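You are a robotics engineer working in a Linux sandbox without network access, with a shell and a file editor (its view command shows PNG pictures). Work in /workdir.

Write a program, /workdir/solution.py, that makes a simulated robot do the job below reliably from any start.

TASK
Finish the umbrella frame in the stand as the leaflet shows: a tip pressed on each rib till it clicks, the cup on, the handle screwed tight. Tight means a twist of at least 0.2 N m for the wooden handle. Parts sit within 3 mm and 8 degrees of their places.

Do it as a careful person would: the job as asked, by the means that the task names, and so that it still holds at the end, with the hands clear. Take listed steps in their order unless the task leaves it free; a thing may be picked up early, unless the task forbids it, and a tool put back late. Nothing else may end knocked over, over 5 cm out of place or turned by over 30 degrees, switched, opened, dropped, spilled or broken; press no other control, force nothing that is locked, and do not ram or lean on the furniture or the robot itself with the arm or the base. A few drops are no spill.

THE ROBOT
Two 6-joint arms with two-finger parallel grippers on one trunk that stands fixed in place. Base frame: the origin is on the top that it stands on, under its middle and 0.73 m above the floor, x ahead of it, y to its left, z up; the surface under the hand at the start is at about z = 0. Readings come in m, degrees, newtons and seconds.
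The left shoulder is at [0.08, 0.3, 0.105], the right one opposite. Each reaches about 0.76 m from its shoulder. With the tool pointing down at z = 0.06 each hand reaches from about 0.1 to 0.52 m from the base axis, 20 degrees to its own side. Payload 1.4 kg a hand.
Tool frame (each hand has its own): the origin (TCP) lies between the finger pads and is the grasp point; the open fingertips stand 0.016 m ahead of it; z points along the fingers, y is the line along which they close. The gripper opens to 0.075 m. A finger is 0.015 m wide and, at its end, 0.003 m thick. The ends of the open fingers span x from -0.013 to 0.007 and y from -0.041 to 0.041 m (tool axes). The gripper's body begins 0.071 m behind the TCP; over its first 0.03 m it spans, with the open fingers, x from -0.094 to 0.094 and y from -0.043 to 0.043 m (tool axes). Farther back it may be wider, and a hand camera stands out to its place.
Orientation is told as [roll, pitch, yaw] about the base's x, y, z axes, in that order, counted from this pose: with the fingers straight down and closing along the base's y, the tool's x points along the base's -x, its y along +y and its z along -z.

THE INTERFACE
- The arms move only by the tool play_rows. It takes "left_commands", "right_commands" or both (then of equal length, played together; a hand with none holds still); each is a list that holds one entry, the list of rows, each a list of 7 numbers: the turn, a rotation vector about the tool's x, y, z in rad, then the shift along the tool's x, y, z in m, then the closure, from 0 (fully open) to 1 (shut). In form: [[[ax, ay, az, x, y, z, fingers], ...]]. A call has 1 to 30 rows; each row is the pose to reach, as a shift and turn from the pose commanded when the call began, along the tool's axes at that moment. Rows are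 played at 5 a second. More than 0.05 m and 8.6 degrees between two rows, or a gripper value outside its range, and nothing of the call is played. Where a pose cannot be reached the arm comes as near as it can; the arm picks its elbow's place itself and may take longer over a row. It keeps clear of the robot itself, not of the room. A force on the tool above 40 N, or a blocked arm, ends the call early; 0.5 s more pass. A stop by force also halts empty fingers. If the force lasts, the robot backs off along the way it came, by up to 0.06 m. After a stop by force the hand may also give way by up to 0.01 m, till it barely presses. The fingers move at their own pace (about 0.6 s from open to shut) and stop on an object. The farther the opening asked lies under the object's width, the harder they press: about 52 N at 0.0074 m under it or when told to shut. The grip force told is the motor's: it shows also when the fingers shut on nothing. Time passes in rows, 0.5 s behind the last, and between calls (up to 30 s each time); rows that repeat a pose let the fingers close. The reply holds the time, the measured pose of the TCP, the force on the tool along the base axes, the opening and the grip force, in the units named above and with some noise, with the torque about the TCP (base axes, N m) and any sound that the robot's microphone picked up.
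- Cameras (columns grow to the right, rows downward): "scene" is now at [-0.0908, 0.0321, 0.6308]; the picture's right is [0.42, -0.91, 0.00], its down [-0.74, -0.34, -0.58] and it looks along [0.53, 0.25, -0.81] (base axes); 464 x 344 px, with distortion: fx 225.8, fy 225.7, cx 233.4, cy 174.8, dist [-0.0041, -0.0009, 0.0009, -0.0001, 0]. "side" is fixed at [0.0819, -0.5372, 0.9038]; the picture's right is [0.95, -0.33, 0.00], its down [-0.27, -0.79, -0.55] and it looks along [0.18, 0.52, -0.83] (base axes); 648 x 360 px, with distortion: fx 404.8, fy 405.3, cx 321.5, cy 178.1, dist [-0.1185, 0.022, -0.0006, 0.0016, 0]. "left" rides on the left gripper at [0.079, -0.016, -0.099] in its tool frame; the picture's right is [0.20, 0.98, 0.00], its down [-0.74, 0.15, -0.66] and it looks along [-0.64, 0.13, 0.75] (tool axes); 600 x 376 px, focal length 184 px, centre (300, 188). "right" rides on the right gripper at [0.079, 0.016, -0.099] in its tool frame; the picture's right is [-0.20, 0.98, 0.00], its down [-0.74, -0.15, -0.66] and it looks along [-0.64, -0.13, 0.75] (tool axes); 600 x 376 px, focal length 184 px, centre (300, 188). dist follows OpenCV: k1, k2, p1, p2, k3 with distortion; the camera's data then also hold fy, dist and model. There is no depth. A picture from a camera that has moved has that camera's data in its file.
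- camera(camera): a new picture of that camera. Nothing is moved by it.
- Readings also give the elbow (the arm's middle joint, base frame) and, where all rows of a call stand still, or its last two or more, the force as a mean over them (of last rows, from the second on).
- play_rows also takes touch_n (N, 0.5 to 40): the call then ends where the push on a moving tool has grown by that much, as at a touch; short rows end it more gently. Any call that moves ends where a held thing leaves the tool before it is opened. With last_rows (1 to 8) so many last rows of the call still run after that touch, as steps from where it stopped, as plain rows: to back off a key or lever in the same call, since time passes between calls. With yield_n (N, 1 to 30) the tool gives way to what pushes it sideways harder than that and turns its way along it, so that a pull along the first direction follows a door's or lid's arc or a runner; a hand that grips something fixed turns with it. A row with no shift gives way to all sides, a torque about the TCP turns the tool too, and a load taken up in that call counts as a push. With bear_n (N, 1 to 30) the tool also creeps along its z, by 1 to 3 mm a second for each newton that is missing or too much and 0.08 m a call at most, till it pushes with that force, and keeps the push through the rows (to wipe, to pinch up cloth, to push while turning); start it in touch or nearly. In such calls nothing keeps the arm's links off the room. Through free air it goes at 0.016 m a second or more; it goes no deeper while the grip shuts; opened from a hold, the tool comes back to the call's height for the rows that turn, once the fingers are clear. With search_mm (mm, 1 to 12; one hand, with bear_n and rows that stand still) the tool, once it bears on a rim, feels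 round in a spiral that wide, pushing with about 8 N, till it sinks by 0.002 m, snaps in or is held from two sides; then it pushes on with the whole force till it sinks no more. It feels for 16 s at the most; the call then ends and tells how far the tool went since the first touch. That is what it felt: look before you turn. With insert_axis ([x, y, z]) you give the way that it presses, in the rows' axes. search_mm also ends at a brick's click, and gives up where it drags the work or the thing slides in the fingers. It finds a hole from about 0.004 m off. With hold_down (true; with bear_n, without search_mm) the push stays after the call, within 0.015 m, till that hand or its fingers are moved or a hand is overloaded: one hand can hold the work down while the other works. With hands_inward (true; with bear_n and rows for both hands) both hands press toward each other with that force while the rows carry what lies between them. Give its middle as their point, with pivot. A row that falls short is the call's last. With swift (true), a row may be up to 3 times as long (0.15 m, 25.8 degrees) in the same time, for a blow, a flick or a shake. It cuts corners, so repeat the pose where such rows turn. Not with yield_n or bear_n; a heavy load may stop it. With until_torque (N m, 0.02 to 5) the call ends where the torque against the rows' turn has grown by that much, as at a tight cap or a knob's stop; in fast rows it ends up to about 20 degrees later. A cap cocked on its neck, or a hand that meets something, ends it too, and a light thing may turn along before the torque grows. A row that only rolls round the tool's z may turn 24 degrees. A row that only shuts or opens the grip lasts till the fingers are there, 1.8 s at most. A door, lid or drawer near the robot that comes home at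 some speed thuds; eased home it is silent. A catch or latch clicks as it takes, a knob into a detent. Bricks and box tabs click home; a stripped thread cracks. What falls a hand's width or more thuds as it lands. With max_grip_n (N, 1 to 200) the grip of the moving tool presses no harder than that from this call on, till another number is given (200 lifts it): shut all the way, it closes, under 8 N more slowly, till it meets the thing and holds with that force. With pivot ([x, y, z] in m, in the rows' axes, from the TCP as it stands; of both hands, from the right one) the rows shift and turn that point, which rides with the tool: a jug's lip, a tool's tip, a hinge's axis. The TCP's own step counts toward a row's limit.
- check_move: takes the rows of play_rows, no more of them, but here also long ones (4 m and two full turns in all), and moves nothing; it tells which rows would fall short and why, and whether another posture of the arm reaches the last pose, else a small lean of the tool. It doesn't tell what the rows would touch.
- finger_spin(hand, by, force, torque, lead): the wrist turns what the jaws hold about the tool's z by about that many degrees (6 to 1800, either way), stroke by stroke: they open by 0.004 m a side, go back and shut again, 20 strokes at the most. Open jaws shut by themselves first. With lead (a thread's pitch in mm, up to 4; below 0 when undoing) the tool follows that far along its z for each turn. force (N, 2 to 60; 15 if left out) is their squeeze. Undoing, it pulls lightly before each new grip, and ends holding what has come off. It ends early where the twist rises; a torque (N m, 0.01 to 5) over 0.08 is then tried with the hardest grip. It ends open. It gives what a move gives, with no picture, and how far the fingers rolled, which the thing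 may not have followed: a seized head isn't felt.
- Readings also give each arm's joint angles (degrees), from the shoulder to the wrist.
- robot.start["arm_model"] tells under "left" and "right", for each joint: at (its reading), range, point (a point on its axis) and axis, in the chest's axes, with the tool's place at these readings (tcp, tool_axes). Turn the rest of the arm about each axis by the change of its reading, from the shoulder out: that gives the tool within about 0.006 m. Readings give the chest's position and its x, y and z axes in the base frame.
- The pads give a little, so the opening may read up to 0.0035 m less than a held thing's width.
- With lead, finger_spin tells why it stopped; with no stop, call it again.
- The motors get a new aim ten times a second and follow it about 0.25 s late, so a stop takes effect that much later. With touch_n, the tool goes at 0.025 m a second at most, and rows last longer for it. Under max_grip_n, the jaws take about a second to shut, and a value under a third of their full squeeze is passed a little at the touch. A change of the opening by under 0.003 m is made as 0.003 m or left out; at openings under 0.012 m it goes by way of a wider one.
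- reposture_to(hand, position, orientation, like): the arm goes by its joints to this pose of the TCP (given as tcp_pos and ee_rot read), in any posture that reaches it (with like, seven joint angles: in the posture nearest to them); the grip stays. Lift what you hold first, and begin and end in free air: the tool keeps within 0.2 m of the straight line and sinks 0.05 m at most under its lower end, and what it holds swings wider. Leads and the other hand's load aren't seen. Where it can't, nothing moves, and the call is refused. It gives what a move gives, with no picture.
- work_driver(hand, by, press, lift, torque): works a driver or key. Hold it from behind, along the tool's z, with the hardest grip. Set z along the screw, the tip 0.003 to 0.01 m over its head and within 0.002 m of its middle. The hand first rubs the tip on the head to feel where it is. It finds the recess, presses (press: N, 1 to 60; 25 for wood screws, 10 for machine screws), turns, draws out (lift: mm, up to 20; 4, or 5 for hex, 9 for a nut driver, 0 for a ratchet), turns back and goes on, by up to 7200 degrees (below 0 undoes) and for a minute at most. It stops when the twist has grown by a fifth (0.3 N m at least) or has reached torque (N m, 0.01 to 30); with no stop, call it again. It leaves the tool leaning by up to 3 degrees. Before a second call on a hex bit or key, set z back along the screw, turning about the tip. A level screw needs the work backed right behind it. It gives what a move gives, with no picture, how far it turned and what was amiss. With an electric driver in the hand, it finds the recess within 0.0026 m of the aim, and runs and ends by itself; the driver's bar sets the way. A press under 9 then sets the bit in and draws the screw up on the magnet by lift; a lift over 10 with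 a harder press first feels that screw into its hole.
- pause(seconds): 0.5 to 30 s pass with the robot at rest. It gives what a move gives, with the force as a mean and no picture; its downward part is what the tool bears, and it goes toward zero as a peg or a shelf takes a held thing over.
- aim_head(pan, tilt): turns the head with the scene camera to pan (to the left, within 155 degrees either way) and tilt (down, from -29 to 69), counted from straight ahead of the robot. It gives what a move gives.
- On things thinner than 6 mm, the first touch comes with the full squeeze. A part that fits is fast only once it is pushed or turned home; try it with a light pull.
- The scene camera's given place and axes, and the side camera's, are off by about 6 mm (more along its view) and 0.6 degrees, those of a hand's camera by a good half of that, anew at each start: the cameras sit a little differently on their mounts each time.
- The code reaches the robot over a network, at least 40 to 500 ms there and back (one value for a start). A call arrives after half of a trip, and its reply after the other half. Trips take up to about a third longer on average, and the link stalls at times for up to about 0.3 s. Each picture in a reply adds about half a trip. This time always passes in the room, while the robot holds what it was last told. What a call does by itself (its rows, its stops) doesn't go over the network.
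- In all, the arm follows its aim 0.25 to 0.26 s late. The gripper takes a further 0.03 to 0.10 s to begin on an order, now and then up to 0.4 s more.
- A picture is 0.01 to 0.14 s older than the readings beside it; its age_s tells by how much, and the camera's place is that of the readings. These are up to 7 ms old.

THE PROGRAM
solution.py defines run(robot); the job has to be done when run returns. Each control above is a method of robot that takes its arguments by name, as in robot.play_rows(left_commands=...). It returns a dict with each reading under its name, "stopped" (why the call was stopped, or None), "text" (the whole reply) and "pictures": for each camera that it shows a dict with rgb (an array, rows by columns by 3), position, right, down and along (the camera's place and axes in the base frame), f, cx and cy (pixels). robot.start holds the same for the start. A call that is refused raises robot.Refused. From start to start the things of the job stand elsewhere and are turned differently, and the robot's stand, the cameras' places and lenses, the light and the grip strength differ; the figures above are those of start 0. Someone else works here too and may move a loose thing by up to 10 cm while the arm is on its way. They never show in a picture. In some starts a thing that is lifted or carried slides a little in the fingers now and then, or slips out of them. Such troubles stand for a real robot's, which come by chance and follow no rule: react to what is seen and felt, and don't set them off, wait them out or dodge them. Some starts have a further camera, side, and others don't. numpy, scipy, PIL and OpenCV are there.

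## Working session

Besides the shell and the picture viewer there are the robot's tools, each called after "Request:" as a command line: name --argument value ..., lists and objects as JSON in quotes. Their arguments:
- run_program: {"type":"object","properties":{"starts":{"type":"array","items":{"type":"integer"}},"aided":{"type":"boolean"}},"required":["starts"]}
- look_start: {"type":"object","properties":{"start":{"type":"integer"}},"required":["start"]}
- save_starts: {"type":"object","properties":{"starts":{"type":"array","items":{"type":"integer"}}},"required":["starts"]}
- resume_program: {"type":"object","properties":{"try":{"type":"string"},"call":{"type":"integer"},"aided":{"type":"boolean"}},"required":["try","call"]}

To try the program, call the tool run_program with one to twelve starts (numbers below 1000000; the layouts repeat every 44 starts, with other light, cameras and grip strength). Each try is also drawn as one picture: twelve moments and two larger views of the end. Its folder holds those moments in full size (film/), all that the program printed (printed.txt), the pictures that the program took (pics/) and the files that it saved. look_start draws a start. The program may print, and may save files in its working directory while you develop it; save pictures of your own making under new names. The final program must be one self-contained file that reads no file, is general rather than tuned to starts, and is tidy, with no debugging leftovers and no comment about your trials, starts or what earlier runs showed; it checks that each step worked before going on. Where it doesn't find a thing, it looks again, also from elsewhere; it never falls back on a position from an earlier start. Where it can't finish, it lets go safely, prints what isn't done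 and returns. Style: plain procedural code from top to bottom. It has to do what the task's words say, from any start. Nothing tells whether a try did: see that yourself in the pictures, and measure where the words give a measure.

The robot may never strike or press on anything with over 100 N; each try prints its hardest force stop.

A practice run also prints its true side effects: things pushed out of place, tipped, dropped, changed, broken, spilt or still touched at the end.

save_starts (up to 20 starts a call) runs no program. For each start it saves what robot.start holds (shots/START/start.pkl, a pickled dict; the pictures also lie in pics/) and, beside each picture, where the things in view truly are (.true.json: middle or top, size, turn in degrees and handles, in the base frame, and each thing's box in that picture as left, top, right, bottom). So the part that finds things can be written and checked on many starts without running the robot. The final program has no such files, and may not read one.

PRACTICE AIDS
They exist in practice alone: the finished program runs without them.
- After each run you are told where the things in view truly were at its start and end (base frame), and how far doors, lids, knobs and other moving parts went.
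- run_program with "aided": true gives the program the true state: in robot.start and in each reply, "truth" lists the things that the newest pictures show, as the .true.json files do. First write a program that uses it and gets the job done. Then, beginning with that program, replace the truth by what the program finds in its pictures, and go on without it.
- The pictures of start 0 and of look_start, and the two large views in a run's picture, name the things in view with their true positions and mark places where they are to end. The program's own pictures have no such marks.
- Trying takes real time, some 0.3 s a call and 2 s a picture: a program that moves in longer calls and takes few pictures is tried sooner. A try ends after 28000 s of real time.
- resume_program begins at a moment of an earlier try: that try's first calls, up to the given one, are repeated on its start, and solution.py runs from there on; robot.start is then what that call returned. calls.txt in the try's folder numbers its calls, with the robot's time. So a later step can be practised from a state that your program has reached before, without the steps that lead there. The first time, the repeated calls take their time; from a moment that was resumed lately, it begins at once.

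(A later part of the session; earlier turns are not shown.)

```bash
cd /workdir && cat src/40_see* src/45_look* src/50_begin*
```

```text
# ---------------------------------------------------------------- pictures and edges

STEPS = np.arange(-10, 10.01, 0.5)
# Straight edges of the open left hand in its tool frame, from one end to the other.
FINGER_EDGES = np.array([
    [7.4, -39.5, 10.7, 7.5, -43.5, -10.9], [7.1, -44.9, -16.0, 7.2, -60.4, -52.7], [7.4, -61.3, -55.0, 7.6, -61.5, -61.0],
    [4.8, -60.7, -62.8, -38.0, -61.0, -62.6], [-14.8, -37.5, 7.6, -68.7, -42.0, -40.5], [7.2, 39.9, 9.5, 7.5, 43.6, -13.3],
    [7.5, 45.1, -18.1, 7.1, 57.2, -45.7], [6.1, 60.3, -51.7, 6.5, 60.0, -68.0], [-23.7, 40.1, 1.1, -60.8, 45.3, -27.5],
    [-5.1, -28.6, -68.6, -5.7, -0.6, -68.5], [5.4, 5.8, -63.3, 5.9, 14.8, -63.5], [3.2, 60.4, -69.9, -17.4, 57.7, -69.6]]) / 1000


def make_view(picture):
    """A picture with its camera: place p, axes R, focal lengths f and centre c."""
    u, _, vt = np.linalg.svd(np.array([picture["right"], picture["down"], picture["along"]], float).T)
    return dict(rgb=cv2.GaussianBlur(np.asarray(picture["rgb"], np.float32), (0, 0), 0.6), size=np.shape(picture["rgb"])[:2],
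                p=np.array(picture["position"], float), R=u @ vt, f=np.array([picture["f"], picture.get("fy", picture["f"])], float),
                c=np.array([picture["cx"] - 0.5, picture["cy"] - 0.5]), dist=np.array(picture.get("dist", np.zeros(5)), float))


def project(view, points):
    X = (np.asarray(points, float) - view["p"]) @ view["R"]
    n = X[..., :2] / np.maximum(X[..., 2:], 1e-3)
    if view["dist"].any():
        k1, k2, p1, p2, k3 = view["dist"]
        x, y = n[..., 0], n[..., 1]
        r2 = np.minimum(x * x + y * y, 2.5)
        g = 1 + r2 * (k1 + r2 * (k2 + r2 * k3))
        n = np.stack([x * g + 2 * p1 * x * y + p2 * (r2 + 2 * x * x), y * g + p1 * (r2 + 2 * y * y) + 2 * p2 * x * y], -1)
    return n * view["f"] + view["c"]


def ray(view, uv):
    n = (np.asarray(uv, float).reshape(-1, 2) - view["c"]) / view["f"]
    if view["dist"].any():
        n = cv2.undistortPoints(n[:, None], np.eye(3), view["dist"])[:, 0]
    d = np.c_[n, np.ones(len(n))] @ view["R"].T
    return (d / np.linalg.norm(d, axis=1, keepdims=True)).reshape(np.shape(uv)[:-1] + (3,))


def on_level(view, uv, z):
    d = ray(view, uv)
    return view["p"] + d * ((z - view["p"][2]) / np.minimum(d[..., 2:], -1e-3))


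def sample(image, uv):
    flat = np.clip(uv, -1e4, 1e4).astype(np.float32).reshape(-1, 2)
    rows = np.pad(flat, ((0, 256 - len(flat) % 256), (0, 0))).reshape(-1, 256, 2)
    values = cv2.remap(image, rows, None, cv2.INTER_LINEAR, borderMode=cv2.BORDER_REPLICATE)
    return values.reshape((-1,) + image.shape[2:])[:len(flat)].reshape(np.shape(uv)[:-1] + image.shape[2:])


def inside(view, uv, margin=3):
    h, w = view["size"]
    return (uv[..., 0] > margin) & (uv[..., 0] < w - 1 - margin) & (uv[..., 1] > margin) & (uv[..., 1] < h - 1 - margin)


def moved(view, shift, turn=np.zeros(3)):
    return dict(view, p=view["p"] + shift, R=rot(turn) @ view["R"])


def normals(view, sites):
    """Where sites (point, tangent, half width) lie in the picture, and their normals there."""
    uv = project(view, sites[:, :3])
    t = project(view, sites[:, :3] + sites[:, 3:6] * 1e-4) - uv
    t /= np.linalg.norm(t, axis=1, keepdims=True) + 1e-12
    return uv, np.c_[-t[:, 1], t[:, 0]]


def measure(view, sites, sigma):
    """Finds the edge, or for a site with a width the dark line, next to each site: pixels, normals and weights."""
    uv, n = normals(view, sites)
    along = np.c_[n[:, 1], -n[:, 0]][:, None] * 0.7
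    grid = uv[:, None] + STEPS[None, :, None] * n[:, None]
    profile = sum(sample(view["rgb"], grid + k * along) for k in (-1, 0, 1)) / 3
    response = np.zeros(profile.shape[:2])
    response[:, 1:-1] = np.sqrt(((profile[:, 2:] - profile[:, :-2]) ** 2).mean(2))
    for i in np.nonzero(sites[:, 6])[0]:
        w = int(np.clip(round(2 * sites[i, 6] * view["f"][0] / norm(sites[i, :3] - view["p"]) + 2), 3, 8))
        grey = profile[i].mean(1)
        left, right = grey[:-2 * w] - grey[w:-w], grey[2 * w:] - grey[w:-w]
        response[i] = np.pad(0.3 * (np.maximum(np.minimum(left, right), 0) + np.maximum((left + right) / 2, 0)), w)
    peak = np.pad((response[:, 1:-1] >= response[:, 2:]) & (response[:, 1:-1] > response[:, :-2]), ((0, 0), (1, 1)))
    strength = response / (response + 6)
    score = peak * strength * np.exp(-0.5 * (STEPS / sigma) ** 2)
    i, k = np.arange(len(sites)), np.clip(score.argmax(1), 1, len(STEPS) - 2)
    a, b, c = response[i, k - 1], response[i, k], response[i, k + 1]
    offset = STEPS[k] + 0.25 * np.clip((a - c) / np.minimum(a - 2 * b + c, -1e-6), -1, 1)
    return uv + offset[:, None] * n, n, strength[i, k] ** 2 * (score[i, k] > 0.01) * inside(view, uv)


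def edge_directions(view):
    gx, gy = (cv2.Sobel(view["rgb"], cv2.CV_32F, *order, ksize=3) / 8 for order in ((1, 0), (0, 1)))
    doubled = np.dstack([(gx * gx - gy * gy).mean(2), (2 * gx * gy).mean(2)])
    return cv2.GaussianBlur(doubled / ((gx * gx + gy * gy).mean(2) + 16)[..., None], (0, 0), 1.2)


def best_shift(view, directions, sites, reach):
    """The shift in pixels under which the sites best meet edges of their direction, and how well."""
    uv, n = normals(view, sites)
    seen = inside(view, uv, 0)
    padded = cv2.copyMakeBorder(directions, reach, reach, reach, reach, cv2.BORDER_CONSTANT)
    score = np.zeros((2 * reach + 1, 2 * reach + 1))
    for (u, v), (nx, ny) in zip(np.round(uv[seen]).astype(int), n[seen]):
        score += padded[v:v + 2 * reach + 1, u:u + 2 * reach + 1] @ np.array([nx * nx - ny * ny, 2 * nx * ny])
    v, u = np.unravel_index(score.argmax(), score.shape)
    return np.array([u - reach, v - reach], float), score.max() / max(seen.sum(), 60)


def gradients(view, points, n):
    """How many pixels each point moves along its normal for a shift of a metre."""
    X = (points - view["p"]) @ view["R"]
    return np.c_[n, -(n * X[:, :2]).sum(1) / X[:, 2]] * view["f"][0] / X[:, 2:] @ view["R"].T


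def fit_view(view, prior, sites_from, doubt, sigmas):
    """Moves a camera till known edges meet the picture's; doubt is how far the prior's place and axes may be off."""
    info = np.diag(np.repeat(doubt, 3) ** -2.0)
    for sigma in sigmas:
        sites = sites_from(view["p"])
        points = sites[:, :3]
        found, n, w = measure(view, sites, sigma)
        for _ in range(4):
            miss = ((found - project(view, points)) * n).sum(1)
            g = gradients(view, points, n)
            J = np.c_[-g, np.cross(g, points - view["p"])]
            weight = w / (1 + (miss / (0.35 * sigma)) ** 2) / 0.6 ** 2
            back = np.r_[prior["p"] - view["p"], rotvec(prior["R"] @ view["R"].T)]
            view = moved(view, *np.linalg.solve(J.T * weight @ J + info, J.T @ (weight * miss) + info @ back).reshape(2, 3))
    return view, float((w * np.exp(-(miss / 0.5) ** 2)).sum() / max(inside(view, project(view, points)).sum(), 60))


def line_sites(a, b, n, half_width=0.0):
    return np.array([np.r_[a + t * (b - a), unit(b - a), half_width] for t in np.linspace(0, 1, n)])


def stand_sites(eye):
    """The stand's edges as an eye sees them; the eye and the sites count from the middle of its foot."""
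    a = np.radians(np.arange(2.5, 360, 5))
    circle = np.c_[np.cos(a), np.sin(a), 0 * a, -np.sin(a), np.cos(a), 0 * a, 0 * a]
    toward = circle[:, :3] @ eye
    near, far = (RING_TOP, RING_BOTTOM) if eye[2] > RING_BOTTOM else (RING_BOTTOM, RING_TOP)
    sites = [circle[shown] * [r, r, 1, 1, 1, 1, 1] + [0, 0, z, 0, 0, 0, 0] for r, z, shown in (
        (RING_OUT, near, (toward < RING_OUT) | (toward > RING_OUT + 0.02)), (RING_OUT, far, toward > RING_OUT),
        (RING_IN, near, (toward > RING_IN) | (toward < RING_IN - 0.02)), (RING_IN, far, toward < RING_IN - 0.02),
        (FOOT_R, FOOT_H, toward < FOOT_R), (FOOT_R, 0.0, toward > FOOT_R))]
    for k in range(8):
        foot = RIB_CIRCLE * heading(k * math.pi / 4)
        bare = SHAPES["tip"]["seat"] if k in WORLD["tipped"] else RIB_TOP
        sites.append(line_sites(foot + UP * (RING_TOP + 0.003), foot + UP * (bare - 0.003), 4 if k in WORLD["tipped"] else 7, RIB_R))
    posts = [(POST_CIRCLE * heading((k + 0.25) * math.pi / 2), POST_R, 0.025, RING_BOTTOM - 0.01, 10) for k in range(4)]
    for foot, r, low, high, n in posts + [(0 * UP, SHAFT_R, 0.17, 0.182, 3)] * (not WORLD["on stud"]):
        across = unit(np.cross(UP, eye - foot)) * r
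        sites += [line_sites(foot + s * across + UP * low, foot + s * across + UP * high, n) for s in (-1, 1)]
    sites = np.vstack(sites)
    hidden = np.zeros(len(sites), bool)
    for z in (RING_TOP, RING_BOTTOM):
        t = (z - eye[2]) / (sites[:, 2] - eye[2] + 1e-9)
        r = np.hypot(*(eye[:2] + t[:, None] * (sites[:, :2] - eye[:2])).T)
        hidden |= (t > 0) & (t < 0.93) & (r > RING_IN - 0.002) & (r < RING_OUT + 0.002)
    return sites[~hidden]


def fit_to_stand(view, stand, doubt):
    """The view with its camera placed by the stand's edges, and how well they fit."""
    view = moved(view, -stand)
    sites, directions, aim = stand_sites(view["p"]), edge_directions(view), UP * 0.15 - view["p"]
    reach = int(view["f"][0] * 2.2 * math.hypot(doubt[1], doubt[0] / norm(aim))) + 3
    guesses = []
    for nearer, roll in itertools.product((-1.2, 0, 1.2), (-1.4, 0, 1.4) if doubt[1] > 0.02 else (0,)):
        guess = moved(view, unit(aim) * nearer * doubt[0], unit(aim) * roll * doubt[1])
        shift, score = best_shift(guess, directions, sites, reach)
        uv = project(guess, UP * 0.15)
        guesses.append((score, moved(guess, 0, np.cross(ray(guess, uv + shift), ray(guess, uv)))))
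    guesses.sort(key=lambda g: -g[0])
    view, score = max((fit_view(g, view, stand_sites, doubt, (3, 2, 2, 1.5, 1, 1)) for _, g in guesses[:3]), key=lambda f: f[1])
    return moved(view, stand), score


def fit_to_fingers(view, side):
    """Places a hand's camera, given in the tool frame, by the edges of the open fingers."""
    sites = np.vstack([line_sites(a, b, 8) for a, b in FINGER_EDGES.reshape(-1, 2, 3) * [1, SIGN[side], 1]])
    directions, n = cv2.GaussianBlur(edge_directions(view), (0, 0), 2.0), normals(view, sites)[1]
    shifts = np.array(list(itertools.product(np.arange(-0.014, 0.0141, 0.0014), repeat=3)))
    met = sample(directions, project(view, sites[:, :3] - shifts[:, None]))
    scores = (met * np.c_[n[:, 0] ** 2 - n[:, 1] ** 2, 2 * n[:, 0] * n[:, 1]]).sum((1, 2))
    fits = [fit_view(moved(view, shifts[i]), view, lambda eye: sites, (0.004, 0.006), (4, 3, 2, 1.5, 1)) for i in np.argsort(-scores)[:3]]
    return max(fits, key=lambda f: f[1])


@functools.cache
def skin(kind):
    """Points and normals all over a part that stands at the origin: along its profile, then round its axis."""
    profile = np.array(SHAPES[kind]["profile"]) / 1000
    corners, rows = np.vstack([profile[0] * [1, 0], profile, profile[-1] * [1, 0]]), []
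    for a, b in zip(corners, corners[1:]):
        (dh, dr), n = unit(b - a), 2 + int(16 * norm(b - a) / SHAPES[kind]["height"])
        rows += [[(r, 0, h), (dh, 0, -dr)] for h, r in np.linspace(a, b, n)]
    return np.stack([(np.array(rows) @ rz(a).T).reshape(-1, 6) for a in np.linspace(0, 2 * math.pi, 49)], 1)


def outline(eye, part):
    """Sites on the outline of a part and on the rims of the end that shows."""
    shape, axes, mesh = SHAPES[part["kind"]], turn_onto(UP, part["axis"]), skin(part["kind"])
    eye = (eye - part["base"]) @ axes
    facing, sites = ((eye - mesh[..., :3]) * mesh[..., 3:]).sum(2), []
    for a, b in ((np.s_[1:], np.s_[:-1]), (np.s_[:, 1:], np.s_[:, :-1])):
        edge = facing[a] * facing[b] < 0
        t = (facing[a][edge] / (facing[a][edge] - facing[b][edge]))[:, None]
        points, normal = np.hsplit(mesh[a][edge] * (1 - t) + mesh[b][edge] * t, 2)
        sites.append(np.c_[points, np.cross(normal, eye - points)])
    turns = np.linspace(0, 2 * math.pi, 40)
    circle = np.c_[np.cos(turns), np.sin(turns), 0 * turns, -np.sin(turns), np.cos(turns), 0 * turns]
    sites = np.vstack(sites + [circle * r + [0, 0, h, 0, 0, 0] for h, r, way in shape["rims"] if way * unit(eye - UP * h)[2] > 0.25])
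    sight = unit(eye - UP * shape["height"] / 2)
    cells = np.round(sites[:, :3] @ turn_onto(UP, sight)[:, :2] / (0.0015 if part["kind"] == "tip" else 0.003))
    before = sites[:, None, :3] + sight * np.linspace(0.1, 1, 8)[:, None] * shape["height"]
    depth = np.interp(before[..., 2], *np.transpose(shape["profile"]) / 1000, 0, 0) - np.hypot(before[..., 0], before[..., 1])
    sites, cells = sites[depth.max(1) < 0.0003], cells[depth.max(1) < 0.0003]
    points, tangents = np.hsplit(sites[np.unique(cells @ [1, 1000], return_index=True)[1]], 2)
    return np.c_[part["base"] + points @ axes.T, tangents / np.linalg.norm(tangents, axis=1, keepdims=True) @ axes.T, 0 * points[:, 0]]


def fit_part(views, part, doubt, sigmas, shift=0.0):
    """Fits a part's place and axis to its outline, beginning a shift away; doubt is how far its grip point may be off
    sideways and in height, and how far it may be tilted and turned."""
    about = SHAPES[part["kind"]]["grip"][0]
    point0, axis0 = point_of(part, about), part["axis"]
    point, axis = point0 + shift, axis0
    info = np.diag(np.repeat(doubt, (2, 1, 2, 1)) ** -2.0)
    for sigma in sigmas:
        found, turn = [], np.eye(3)
        for view in views:
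            sites = outline(view["p"], dict(part, base=point - about * axis, axis=axis))
            sites = sites[visible(view, sites[:, :3])]
            found.append((view, sites[:, :3] - point, *measure(view, sites, sigma)))
        for _ in range(4):
            H, b, scores = info + 1e8 * np.outer(*[np.r_[0, 0, 0, axis]] * 2), info @ np.r_[point0 - point, np.cross(axis, axis0)], []
            for view, arms, pixels, n, w in found:
                arms = arms @ turn.T
                miss = ((pixels - project(view, point + arms)) * n).sum(1)
                g = gradients(view, point + arms, n)
                J = np.c_[g, np.cross(arms, g)]
                weight = w / (1 + (miss / (0.4 * sigma)) ** 2) / 0.5 ** 2
                H, b = H + J.T * weight @ J, b + J.T @ (weight * miss)
                scores.append(float((w * np.exp(-(miss / 0.6) ** 2)).sum() / max(len(w), 20)))
            step = np.linalg.solve(H, b)
            point, turn, axis = point + step[:3], rot(step[3:]) @ turn, rot(step[3:]) @ axis
    return dict(part, base=point - about * axis, axis=axis), scores


def track(views, poses, shifts, doubt):
    """The best fit of a part near any of these poses, shifted by any of these shifts, and how well each view shows it."""
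    scores = np.zeros((len(poses), len(shifts)))
    for view in views:
        directions = edge_directions(view)
        for i, pose in enumerate(poses):
            sites = outline(view["p"], pose)
            n, shown = normals(view, sites)[1], visible(view, sites[:, :3])
            met = sample(directions, project(view, sites[:, :3] + shifts[:, None]))
            scores[i] += (met * np.c_[n[:, 0] ** 2 - n[:, 1] ** 2, 2 * n[:, 0] * n[:, 1]]).sum(2) @ shown / max(shown.sum(), 25)
            if pose["kind"] != "cup":
                scores[i] += 0.4 * seen_as(view, pose["kind"], part_balls(pose)[:, :3] + shifts[:, None]).mean(1)
    fits = [fit_part(views, poses[i], doubt, (2.5, 2, 1.5, 1, 1), shifts[scores[i].argmax()]) for i in np.argsort(-scores.max(1))[:3]]
    return max(fits, key=lambda fit: sum(fit[1]))


# ---------------------------------------------------------------- taking pictures

def picture_from(camera):
    """A new view, with the arms as they stood for it."""
    reply = LINK["robot"].camera(camera=camera)
    note("picture " + camera, reply)  #dbg
    view = dict(make_view(reply["pictures"][camera]), camera=camera)
    view["arms"] = np.vstack([arm_balls(side, joints_now(side), 0.0)[FINGER_BALLS:] for side in SIGN])
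    view["hands"] = {side: (*tool(side), LINK["reply"][side + "_grip_width"]) for side in SIGN}
    view["n"] = len(DBG["log"]) - 1; DBG["log"][-1].update(arms=view["arms"], hands=view["hands"])  #dbg
    return view


def find_mount(side):
    """Measures where a hand's camera sits, against its own fingers."""
    view, (p, R) = picture_from(side), read_pose(side)
    nominal = dict(view, p=R.T @ (view["p"] - p), R=R.T @ view["R"])
    fitted, score = fit_to_fingers(nominal, side)
    log("mount", side, mm(fitted["p"]), round(score, 2))  #dbg
    if ARM[side]["mount"] is None or score > ARM[side]["mount"][2]:
        ARM[side].update(mount=(fitted["p"], fitted["R"], score), lens={key: view[key] for key in ("f", "c", "dist", "size")})
    return score > 0.42


def place_view(view, side, q):
    p, R = true_pose(side, q)
    view.update(p=p + R @ ARM[side]["mount"][0], R=R @ ARM[side]["mount"][1], side=side, q=q, tool=(p, R))
    DBG["log"][view["n"]].update(view=(view["p"], view["R"]), tool=(p, R), q=q)  #dbg
    return view


def look(side):
    """A picture from a hand, placed by the arm's joints."""
    return place_view(picture_from(side), side, joints_now(side))


def view_from(side, q, other_q):
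    """The view, without its picture, that a hand's camera would have with both arms at these joint values."""
    joints, widths = {side: q, OTHER[side]: other_q}, {side: WIDEST, OTHER[side]: LINK["reply"][OTHER[side] + "_grip_width"]}
    p, R = true_pose(side, q)
    return dict(ARM[side]["lens"], p=p + R @ ARM[side]["mount"][0], R=R @ ARM[side]["mount"][1],
                arms=np.vstack([arm_balls(each, joints[each], 0.0)[FINGER_BALLS:] for each in SIGN]),
                hands={each: (*true_pose(each, joints[each]), widths[each]) for each in SIGN})


def look_at_stand(side):
    """A picture from a hand, placed by the stand in it; None where the stand isn't made out."""
    view, known = look(side), len(ARM[side]["seen"])
    fitted, score = fit_to_stand(view, WORLD["stand"], (0.012, 0.06) if known == 0 else (0.005, 0.025) if known < 4 else (0.003, 0.012))
    R = fitted["R"] @ ARM[side]["mount"][1].T
    fitted["tool"] = (fitted["p"] - R @ ARM[side]["mount"][0], R)
    log("locate", side, round(score, 2), mm(fitted["tool"][0] - view["tool"][0]), np.round(np.degrees(rotvec(fitted["R"] @ view["R"].T)), 1))  #dbg
    DBG["log"][view["n"]].update(view=(fitted["p"], fitted["R"]), tool=fitted["tool"], score=score)  #dbg
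    return fitted if score > 0.22 else None


# ---------------------------------------------------------------- getting ready

def begin(robot):
    LINK.update(robot=robot, reply=robot.start, heard="")
    WORLD.update({"tipped": set(), "on stud": [], "parts": [], "boards": [], "refuted": [], "failed": [], "installs": {}, "table": {},
                  "doubt": np.array([0.012, 0.012, 0.002])})
    for side in SIGN:
        ARM[side] = dict(command=read_pose(side), adrift=True, drag=np.zeros((2, 6)), opening=WIDEST, cal=np.zeros(12), seen=[], held=None,
                         mount=None, first=ik(side, *read_pose(side)))
    note("start", robot.start)  #dbg


def raise_arm(side):
    """Draws a hand back and up from the table, measures its camera against the wall, and parks it."""
    spot = np.array([0.28, SIGN[side] * BASE_Y, 0.0])
    play(side, through(side, [ik(side, spot + UP * 0.2, tool_axes(0, 30 * DEG))]))
    for lean, height in ((50, 0.33), (70, 0.38), (35, 0.28)):
        q = ik(side, spot + UP * height, tool_axes(0, lean * DEG))
        play(side, through(side, [q, q]))
        if find_mount(side):
            break
    play(side, through(side, [PARKED, PARKED]))


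def find_stand(view):
    """Where the stand is, going by one picture, and how well its edges fit there."""
    directions, guesses = edge_directions(view), []
    for x, y in itertools.product(np.arange(0.15, 0.56, 0.08), np.arange(-0.28, 0.29, 0.08)):
        spot = np.array([x, y, 0.0])
        local = moved(view, -spot)
        shift, score = best_shift(local, directions, stand_sites(local["p"]), int(view["f"][0] * 0.05 / norm(local["p"])) + 2)
        guesses.append((score, spot + on_level(local, project(local, UP * 0.1) + shift, 0.1) * [1, 1, 0]))
    guesses.sort(key=lambda g: -g[0])
    fitted, score, spot = max(((*fit_to_stand(view, spot, (0.012, 0.012)), spot) for _, spot in guesses[:3]), key=lambda f: f[1])
    return on_level(view, project(fitted, spot + UP * 0.08), 0.08) * [1, 1, 0], score


def learn_from(view):
    ARM[view["side"]]["seen"].append((view["q"], *view["tool"]))
    calibrate(view["side"])


def calibrate_arm(side):
    """Looks at the stand from several poses and fits the arm's offsets to them; returns the views."""
    views, outward = [], yaw_of(WORLD["stand"] - arm_base(side))
    for turn, lean, back, height in ((0, 35, 0.08, 0.26), (35, 35, 0.07, 0.25), (0, 25, 0.03, 0.245), (-35, 35, 0.07, 0.25),
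                                     (0, 50, 0.12, 0.22), (20, 45, 0.05, 0.29), (-20, 45, 0.05, 0.29), (0, 40, 0.11, 0.28)):
        yaw = outward + turn * DEG
        q = joints_for(side, WORLD["stand"] - back * heading(yaw) + UP * height, tool_axes(yaw, lean * DEG))
        if len(views) < 5 and slack(q) > 0 and travel(side, q):
            view = look_at_stand(side)
            if view:
                learn_from(view)
                views.append(view)
    log("cal", side, np.round(np.degrees(ARM[side]["cal"][:6]), 1), mm(ARM[side]["cal"][6:]))  #dbg
    return views


def recentre(views):
    """Corrects the stand's place by what both arms say of it, and places the views anew."""
    shift = -np.mean([start_error(side, ARM[side]["cal"]) for side in SIGN], 0) * [1, 1, 0]
    WORLD.update(stand=WORLD["stand"] + shift, doubt=np.full(3, 0.002))
    for side, arm in ARM.items():
        arm["seen"] = [(q, p + shift, R) for q, p, R in arm["seen"]]
        calibrate(side)
    log("recentre", mm(shift), mm(WORLD["stand"]))  #dbg
    return [moved(view, shift) for view in views]
```

```bash
cd /workdir && cat src/55_find* src/58_survey*
```

```text
# ---------------------------------------------------------------- finding things

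COUNT = {"tip": 8, "cup": 1, "handle": 1}
LYING = [math.cos(rise) * heading(yaw) + math.sin(rise) * UP for rise in np.radians([3, -22, 22, -55]) for yaw in np.arange(20) * math.pi / 10]
STANDING = [UP] + [math.cos(0.42) * UP + math.sin(0.42) * heading(yaw) for yaw in np.arange(8) * math.pi / 4]


def ramp(x, low, high):
    return np.clip((x - low) / (high - low), 0, 1)


def level_grid(low, high, step, z=0.0):
    x, y = np.meshgrid(np.arange(low[0], high[0], step), np.arange(low[1], high[1], step), indexing="ij")
    return np.dstack([x, y, np.full(x.shape, z)])


def behind_fingers(eye, points, p, R, width):
    eye, sight = (eye - p) @ R, (points - eye) @ R
    hidden = np.zeros(len(points), bool)
    for side, (beyond, end) in itertools.product((-1, 1), ((0.0012, 0.017), (0.005, 0.014), (0.012, -0.016), (0.022, -0.045))):
        t = (side * (width / 2 + beyond) - eye[1]) / (sight[:, 1] + 1e-9)
        x, z = eye[0] + t * sight[:, 0], eye[2] + t * sight[:, 2]
        hidden |= (t > 0) & (t < 1) & (x < 0.0085) & (z < end) & (z > -0.075) & (x > z - 0.025)
    return hidden


def visible(view, points):
    """Which points are in the picture and not behind an arm, the frame or the leaflet."""
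    eye, flat = view["p"], points.reshape(-1, 3)
    shaft = [(0, 0, z, 0.014) for z in np.arange(0.03, 0.15, 0.02)]
    balls = np.vstack([view["arms"], np.vstack([CAGE[:40], shaft]) + np.r_[WORLD["stand"], 0], frame_balls(view.get("target"))])
    balls = balls[np.linalg.norm(balls[:, :3] - eye, axis=1) > balls[:, 3] + 0.03].astype(np.float32)
    shown = inside(view, project(view, flat)) & ((flat - eye) @ view["R"][:, 2] > 0.02)
    sight, centres = (flat[shown] - eye).astype(np.float32), balls[:, :3] - eye.astype(np.float32)
    far = np.linalg.norm(sight, axis=1, keepdims=True)
    along = sight / far @ centres.T
    hidden = ((along > np.sqrt((centres ** 2).sum(1) - balls[:, 3] ** 2)) & (along < far)).any(1)
    for hand in view["hands"].values():
        hidden |= behind_fingers(eye, flat[shown], *hand)
    if "leaflet" in WORLD:
        planes = leaflet_solid()[:5]
        toward, outside = sight @ planes[:, :3].T, planes[:, :3] @ eye - planes[:, 3] - 0.004
        t = -outside / (toward + 1e-9)
        hidden |= np.where(toward < 0, t, 0).max(1) < np.where(toward > 0, t, 1).min(1).clip(max=1)
    shown[shown] = ~hidden
    return shown.reshape(points.shape[:-1])


def colours(view):
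    """How much each pixel looks like each thing, going by its colour against the table's."""
    if "colours" not in view:
        grid = level_grid((0.0, -0.45), (0.6, 0.55), 0.012)
        logs = np.log(view["rgb"] + 6)
        below = sample(logs, project(view, grid))[visible(view, grid)]
        if len(below) > 150:
            green = 2 * below[:, 1] - below[:, 0] - below[:, 2]
            WORLD["table"][view["camera"]] = np.median(below[np.abs(green - np.percentile(green, 75)) < 0.04], 0)
        logs = logs - WORLD["table"].get(view["camera"], np.log(np.float32([135, 149, 130])))
        red, blue, light = logs[..., 0] - logs[..., 1], logs[..., 2] - logs[..., 1], logs[..., 1]
        view["colours"] = dict(
            table=ramp(np.hypot(red, blue), 0.1, 0.05), board=ramp(np.hypot(red - 0.33, blue + 0.23), 0.19, 0.11),
            cup=ramp(np.hypot(red - 0.09, blue - 0.105), 0.09, 0.05) * ramp(light, -0.65, -0.35),
            tip=ramp(red + 0.6 * blue, 0.33, 0.62),
            handle=ramp(red, 0.12, 0.2) * ramp(red, 0.75, 0.55) * ramp(light, -0.1, -0.35) * ramp(red + 1.3 * blue, 0.04, 0.13))
    return view["colours"]


def seen_as(view, kind, points):
    return sample(colours(view)[kind], project(view, points))


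def find_wall(view):
    """How far ahead the table ends."""
    grid = level_grid(WORLD["stand"][:2] + 0.1, WORLD["stand"][:2] + (0.6, 0.35), 0.005)
    shown = visible(view, grid)
    table = ((seen_as(view, "table", grid) - 0.4) * shown).sum(1)
    return float(grid[np.cumsum(table).argmax(), 0, 0])


def find_leaflet(views, near, reach, step):
    """The leaflet's front left corner and the way it leans, and how well its lower edges show there."""
    corners = level_grid(near[:2] - reach, near[:2] + reach, step).reshape(-1, 1, 3)
    best = (-1.0, None)
    for yaw in np.radians(np.arange(-16, 16.1, 1)):
        along, rising = heading(yaw - math.pi / 2), heading(yaw) * math.sin(LEAFLET_LEAN) + UP * math.cos(LEAFLET_LEAN)
        edges = [(along * s, rising) for s in np.linspace(0.01, LEAFLET_WIDTH - 0.01, 14)]
        edges += [(along * s + rising * h, along * way) for h in (0.01, 0.03, 0.05) for s, way in ((0, 1), (LEAFLET_WIDTH, -1))]
        points, inward = np.array(edges).transpose(1, 0, 2)
        score = np.mean([sum(seen_as(view, "table", corners + points - d * inward) - seen_as(view, "table", corners + points + d * inward)
                             for d in (0.004, 0.01)).mean(1) for view in views], 0) / 2
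        best = max(best, (float(score.max()), (corners[score.argmax(), 0], float(yaw))), key=lambda b: b[0])
    return best[1], best[0]


def find_boards(views, low, high, step, boards):
    """Fits the boards (size, yaws to try, where it was last seen or None) to the wood that the views show."""
    grid = level_grid(low, high, step)
    wood, weight = np.zeros(grid.shape[:2], np.float32), np.full(grid.shape[:2], 0.3, np.float32)
    for view in views:
        shown = visible(view, grid[::2, ::2] + UP * 0.006).repeat(2, 0).repeat(2, 1)[:grid.shape[0], :grid.shape[1]]
        footprint = np.minimum(*(seen_as(view, "board", grid + UP * z) for z in (0.001, BOARD_TOP)))
        table = np.maximum(*(seen_as(view, "table", grid + UP * z) for z in (0.001, BOARD_TOP)))
        wood, weight = wood + shown * (footprint - table), weight + shown
    wood, found = (wood / weight).astype(np.float32), []
    for size, yaws, last in boards:
        half = int((math.hypot(*size) / 2 + 0.012) / step)
        around, best = level_grid((-half, -half), (half + 0.5, half + 0.5), 1)[..., :2] * step, (-1.0, None)
        for yaw in yaws:
            out = (np.abs(around @ rz(yaw)[:2, :2]) - np.array(size) / 2).max(2)
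            kernel = (np.clip(-out / step, -0.5, 0.5) * np.where(out > 0, out < 0.012, 0.25 + 0.75 * (out > -0.012))).astype(np.float32)
            score = cv2.filter2D(wood, -1, kernel / np.abs(kernel).sum(), borderType=cv2.BORDER_CONSTANT)
            if last:
                score = score - 60 * (((grid - last["centre"]) ** 2).sum(2) + (0.1 * (yaw - last["yaw"])) ** 2)
            centre = grid.reshape(-1, 3)[score.argmax()]
            best = max(best, (float(score.max()), dict(centre=centre, yaw=float(yaw), size=size)), key=lambda b: b[0])
        found.append(dict(best[1], score=best[0]))
        wood[(np.abs((grid - best[1]["centre"]) @ rz(best[1]["yaw"]))[..., :2] < np.array(size) / 2).all(2)] = 0
    return found


def skin_balls(kind, axis):
    """Balls about a part's middle that fill what shows in its own colour; the cup's wall mirrors the table."""
    if kind != "cup":
        return part_balls(dict(kind=kind, base=-axis * SHAPES[kind]["height"] / 2, axis=axis))
    return np.array([(*(turn_onto(UP, axis) @ (0.0135 * heading(a) + UP * 0.0075)), 0.0055) for a in np.arange(12) * math.pi / 6])


def resting(kind, axis, middles):
    """The height of a part's middle where it rests with this axis on what is under it."""
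    points = (skin(kind)[::2, ::4, :3].reshape(-1, 3) - UP * SHAPES[kind]["height"] / 2) @ turn_onto(UP, axis).T
    points = points[np.argsort(points[:, 2])]
    points = points[np.unique(np.round(points[:, :2] / SHAPES[kind]["height"] * 4) @ [1, 100], return_index=True)[1]]
    return (support_under(middles[:, None] + points) - points[:, 2]).max(1)


def match_part(views, images, kind, seed):
    """The poses near a seed in which a resting part's silhouette best covers its colour, the best first."""
    shape = SHAPES[kind]
    step = 0.0012 if kind == "tip" else 0.0022
    half, reach = int(shape["height"] * 0.5 / step + 8), 11
    half += 6 * (kind == "cup")
    middles = level_grid(seed[:2] - reach * step, seed[:2] + reach * step, step).reshape(-1, 3)
    axes = STANDING if kind == "cup" else [UP] + LYING[:None if support_under(seed + 0.04 * np.array(LYING[:20])).any() else 20]
    placed = [middles + np.outer(resting(kind, axis, middles), UP) for axis in axes]
    scores, weight = np.zeros((len(axes), len(middles))), 0.05
    for view, image in zip(views, images):
        u = unit(np.cross(seed - view["p"], view["R"][:, 1]))
        frame = np.array([u, unit(np.cross(seed - view["p"], u))])
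        size = half + 3 * reach
        plane = level_grid((-size, -size), (size + 0.5, size + 0.5), 1)[..., :2] * step
        shown = visible(view, (seed + plane @ frame)[::3, ::3]).repeat(3, 0).repeat(3, 1)[:2 * size + 1, :2 * size + 1]
        share = shown[size - half:size + half, size - half:size + half].mean()
        if share < 0.3:
            continue
        patch = sample(image, project(view, seed + plane @ frame))
        inner, trust = plane[3 * reach:-3 * reach, 3 * reach:-3 * reach], min(1.0, 0.25 / norm(seed - view["p"]))
        weight += trust * share
        for i, axis in enumerate(axes):
            balls = skin_balls(kind, axis)
            out = (np.linalg.norm(inner[:, :, None] - balls[:, :3] @ frame.T, axis=3) - balls[:, 3]).min(2)
            within, rim = ramp(out, step / 2, -step / 2), ramp(out, -step / 2, step / 2) * (out < 3.5 * step)
            response = cv2.filter2D(patch * shown, -1, within / within.sum()) - cv2.filter2D(patch, -1, rim / rim.sum())
            response = (response + cv2.dilate(response, np.ones((5, 5), np.uint8))) / 2
            scores[i] += trust * sample(response, ((placed[i] - seed) @ frame.T / step + size)[:, ::-1])
    poses = []
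    for axis, points, score in zip(axes, placed, scores / weight):
        if 0.1 < abs(axis[2]) < 0.95:
            uphill = unit(axis * [1, 1, 0]) * shape["height"] / 2 * (-2 if kind == "cup" else np.sign(axis[2]))
            score = score - 0.04 - 0.3 * (support_under(points + uphill, 0.002) <= support_under(points - uphill))
        score = score - 0.3 * np.abs(points[:, 2] - points[:, 2].min())
        poses.append(dict(kind=kind, base=points[score.argmax()] - axis * shape["height"] / 2, axis=axis, score=float(score.max())))
    return sorted(poses, key=lambda pose: -pose["score"])


def on_table(views, spot):
    """Whether the table or a board shows on both sides of a spot."""
    ring = spot * [1, 1, 0] + 0.045 * np.array(LYING[:20])
    shown = np.max([visible(view, ring) * np.maximum(seen_as(view, "table", ring), seen_as(view, "board", ring)) for view in views], 0)
    return np.minimum(shown[:10], shown[10:]).max() > 0.4


def find_parts(views, kind, low, high, most):
    """The parts of one kind that the views show within a rectangle of the table, each as a list of likely poses."""
    images = [colours(view)[kind].copy() for view in views]
    step, size = (0.003, 0.003) if kind == "tip" else (0.005, 0.008)
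    grid = level_grid(low, high, step)
    grid[..., 2] = support_under(grid) + {"tip": 0.006, "cup": 0.016, "handle": 0.015}[kind]
    pixels = [project(view, grid) for view in views]
    shown = [visible(view, grid[::2, ::2]).repeat(2, 0).repeat(2, 1)[:grid.shape[0], :grid.shape[1]] for view in views]
    untried, found = (grid[..., 0] < WORLD["wall"] - 0.02), []
    for _ in range(most + 6):
        evidence = sum(s * sample(image, uv) for s, image, uv in zip(shown, images, pixels)) / (sum(shown) + 0.2)
        evidence = cv2.morphologyEx(evidence.astype(np.float32), cv2.MORPH_TOPHAT, np.ones((11, 11), np.uint8))
        evidence = cv2.GaussianBlur(evidence, (0, 0), size / step) * untried
        if evidence.max() < 0.12:
            break
        seed = grid.reshape(-1, 3)[evidence.argmax()]
        poses = match_part(views, images, kind, seed)
        untried &= np.linalg.norm(grid - seed, axis=2) > 2.5 * size
        if poses[0]["score"] > {"tip": 0.15, "cup": 0.25, "handle": 0.25}[kind] and on_table(views, seed):
            found.append(poses)
            for view, image in zip(views, images):
                for ball in skin_balls(kind, poses[0]["axis"]) + np.r_[middle_of(poses[0]), 0]:
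                    radius = (ball[3] + 0.003) * view["f"][0] / max((ball[:3] - view["p"]) @ view["R"][:, 2], 0.03)
                    cv2.circle(image, tuple(np.clip(project(view, ball[:3]), -1e4, 1e4).round().astype(int)), int(radius + 1.5), 0, -1)
    return sorted(found, key=lambda poses: -poses[0]["score"])[:most]


def refine(views, poses):
    """The better of a part's likeliest pose and the one that points the other way, once fitted to the close views that show it."""
    fits = []
    for part in (poses[0], next((pose for pose in poses if pose["axis"] @ poses[0]["axis"] < -0.8), poses[1])):
        tilt = 0.2 if 0.1 < abs(part["axis"][2]) < 0.95 else 0.02
        each = [fit_part([view], part, (0.005, 0.0005, tilt, 0.2), (4, 3, 2, 1.5, 1, 1)) for view in views]
        weights = np.array([scores[0] for _, scores in each]) ** 2 + 1e-6
        axis, middle = (weights @ [read(fit) for fit, _ in each] / weights.sum() for read in (lambda fit: fit["axis"], middle_of))
        part = dict(part, axis=unit(axis), base=middle - unit(axis) * SHAPES[part["kind"]]["height"] / 2)
        fits.append((math.sqrt(weights.mean()) + part["score"], part))
        part["fit"] = math.sqrt(weights.mean())  #dbg
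    log("      refine", poses[0]["kind"], [(round(p["score"], 2), round(s - p["score"], 2)) for s, p in fits])  #dbg
    return max(fits, key=lambda fit: fit[0])[1]


def shows(view, part):
    """How much of a part's colour a view shows where the part should be."""
    points = skin_balls(part["kind"], part["axis"])[:, :3] + middle_of(part)
    shown = visible(view, points)
    return float((seen_as(view, part["kind"], points) * shown).sum() / max(shown.sum(), 1))


# ---------------------------------------------------------------- keeping track of things

def update_parts(views, low, high, close):
    """Puts what the views show within a rectangle of the table in place of what was known there; distant views only cast doubt."""
    def in_sight(part):
        within = (low < middle_of(part)[:2]).all() and (middle_of(part)[:2] < high).all()
        return within and any(visible(view, part_balls(part)[:, :3] + UP * 0.005).mean() > 0.7 for view in views)

    for kind in COUNT if views else ():
        loose = COUNT[kind] - (len(WORLD["tipped"]) if kind == "tip" else kind in WORLD["on stud"])
        loose -= sum(arm["held"] is not None and arm["held"]["kind"] == kind for arm in ARM.values())
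        found = [refine(views, poses) if close else poses[0] for poses in find_parts(views, kind, low, high, loose)] if loose else []
        found = [part for part in found if part["score"] > 0.5 or all(norm(middle_of(part) - spot) > 0.02 for spot in WORLD["refuted"])]
        unseen = [part for part in WORLD["parts"] if part["kind"] == kind and all(norm(middle_of(part) - middle_of(new)) > 0.015 for new in found)]
        found += [dict(part, score=part["score"] * (0.5 if in_sight(part) else 1)) for part in unseen if not (close and in_sight(part))]
        WORLD["parts"] = [part for part in WORLD["parts"] if part["kind"] != kind] + sorted(found, key=lambda part: -part["score"])[:loose]


def survey(views):
    """Finds the boards and the loose parts on the whole table."""
    low, high = np.array([-0.05, -0.55]), np.array([WORLD["wall"], 0.6])
    WORLD["boards"] = find_boards(views, low, high, 0.003, [(size, np.radians(np.arange(-90, 90, 2)), None) for size in BOARD_SIZES])
    update_parts(views, low, high, close=False)
    for b in WORLD["boards"]: log("board", mm(b["centre"]), round(b["yaw"] / DEG), round(b["score"], 2))  #dbg
    for p in WORLD["parts"]: log("  part", show(p))  #dbg


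def overview(pan=0, tilt=55):
    """A picture from the head, placed by the stand."""
    take(LINK["robot"].aim_head(pan=pan, tilt=tilt))
    view = picture_from("scene")
    fitted, score = fit_to_stand(view, WORLD["stand"], (0.007, 0.011))
    return fitted if score > 0.15 else view


def inspect(part, side):
    """Renews what is known around a part by two looks from above; returns the part as it is now, or None if it is gone."""
    spot = middle_of(part)
    views = views_of(spot, 2, side)
    if not views:
        WORLD["parts"] = [other for other in WORLD["parts"] if other is not part]
    for i, board in enumerate(WORLD["boards"] if views else ()):
        if (np.abs((spot - board["centre"]) @ rz(board["yaw"]))[:2] - np.array(board["size"]) / 2).max() < 0.04:
            tried = (board["size"], board["yaw"] + np.radians(np.arange(-5, 5.1, 1)), board)
            WORLD["boards"][i] = find_boards(views, board["centre"][:2] - 0.14, board["centre"][:2] + 0.14, 0.0015, [tried])[0]
            log("   board moved", mm(WORLD["boards"][i]["centre"] - board["centre"]), round((WORLD["boards"][i]["yaw"] - board["yaw"]) / DEG))  #dbg
    update_parts(views, spot[:2] - 0.075, spot[:2] + 0.075, close=True)
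    near = [other for other in WORLD["parts"] if other["kind"] == part["kind"] and norm(middle_of(other) - spot) < 0.03]
    if not near:
        WORLD["refuted"].append(spot)
        WORLD["lost"] = spot
    return min(near, key=lambda other: norm(middle_of(other) - spot), default=None)


def views_of(spot, count, favoured=None):
    """Pictures of a spot on the table from above and from directions well apart, by whichever hand gets a good look."""
    def cost(option):
        return option[0] + sum(0.5 * max(0.0, 0.65 - angle_between(option[3], spot - view["p"])) for view in views)

    room, options, views = obstacles(), [], []
    for side, turn, lean, height, short in itertools.product(SIGN, (0, -0.4, 0.4, -0.8, 0.8, -1.2, 1.2), (-0.4, -0.1, 0.2, 0.5),
                                                             (0.07, 0.12, 0.17, 0.24), (-0.03, 0.02, 0.08, 0.16)):
        yaw = yaw_of(spot - arm_base(side)) + turn
        q = joints_for(side, spot - short * heading(yaw) + UP * height, tool_axes(yaw, lean))
        if comfort(side, q, WIDEST, room) > 0.4 and clearance(side, q, WIDEST, room) > 0.016:
            view = view_from(side, q, PARKED)
            sight = spot - view["p"]
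            if angle_between(sight, view["R"][:, 2]) < 36 * DEG:
                hidden = 1 - visible(view, spot + UP * 0.005 + 0.012 * np.array(LYING[:20:4])).mean()
                options.append((norm(sight) + 0.15 * angle_between(sight, -UP) + 0.4 * hidden + 0.05 * (side != favoured) + 0.03 * RANDOM.random(),
                                side, q, sight))
    for _ in range(count + 3):
        if options and len(views) < count:
            options.sort(key=cost)
            _, side, q, _ = options.pop(0)
            if norm((tool(OTHER[side])[0] - spot)[:2]) < 0.2:
                park(OTHER[side])
            if travel(side, q, WIDEST):
                views.append(look(side))
    return views


def search(kind, near=None):
    """Looks for a part that isn't where it was: near a spot, from the head, and last with the hands all over the table."""
    def found():
        return any(part["kind"] == kind and part["score"] > 0.2 for part in WORLD["parts"])

    log("SEARCH", kind, near)  #dbg
    views = [] if near is None else views_of(near * [1, 1, 0], 2)
    for side in SIGN:
        park(side)
    survey([overview()] + views)
    spots = [WORLD["stand"] + (x, y, 0) for x, y in ((0, 0.09), (0, -0.09), (0.17, 0.12), (0.1, -0.2))]
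    spots += [np.array([x, y, 0.0]) for x, y in ((0.13, 0.14), (0.13, -0.14), (0.2, 0.36), (0.2, -0.36), (0.45, 0.38), (0.42, -0.38))]
    for spot in spots:
        if not found():
            update_parts(views_of(spot, 1), spot[:2] - 0.2, spot[:2] + 0.2, close=False)
    return found()


def get_ready():
    """Finds the stand, the room and the parts, and calibrates both arms; tells whether that worked."""
    for side in SIGN:
        raise_arm(side)
    for pan, tilt in ((0, 55), (12, 50), (-12, 60), (0, 40)):
        take(LINK["robot"].aim_head(pan=pan, tilt=tilt))
        scene = picture_from("scene")
        WORLD["stand"], score = find_stand(scene)
        log("stand", mm(WORLD["stand"]), score, truth("frame stand", WORLD["stand"]))  #dbg
        if score > 0.15:
            break
    else:
        return False
    WORLD["wall"] = find_wall(scene) - 0.005
    WORLD["leaflet"] = find_leaflet([scene], WORLD["stand"] + (0.13, -0.05, 0), 0.12, 0.005)[0]
    views = []
    for side in SIGN:
        views += calibrate_arm(side)
        park(side)
    if min(len(arm["seen"]) for arm in ARM.values()) < 2:
        return False
    views = recentre(views)
    scene = overview()
    WORLD["wall"] = find_wall(scene) - 0.005
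    WORLD["leaflet"] = find_leaflet([scene], WORLD["leaflet"][0], 0.03, 0.002)[0]
    survey([scene] + views)
    return True
```

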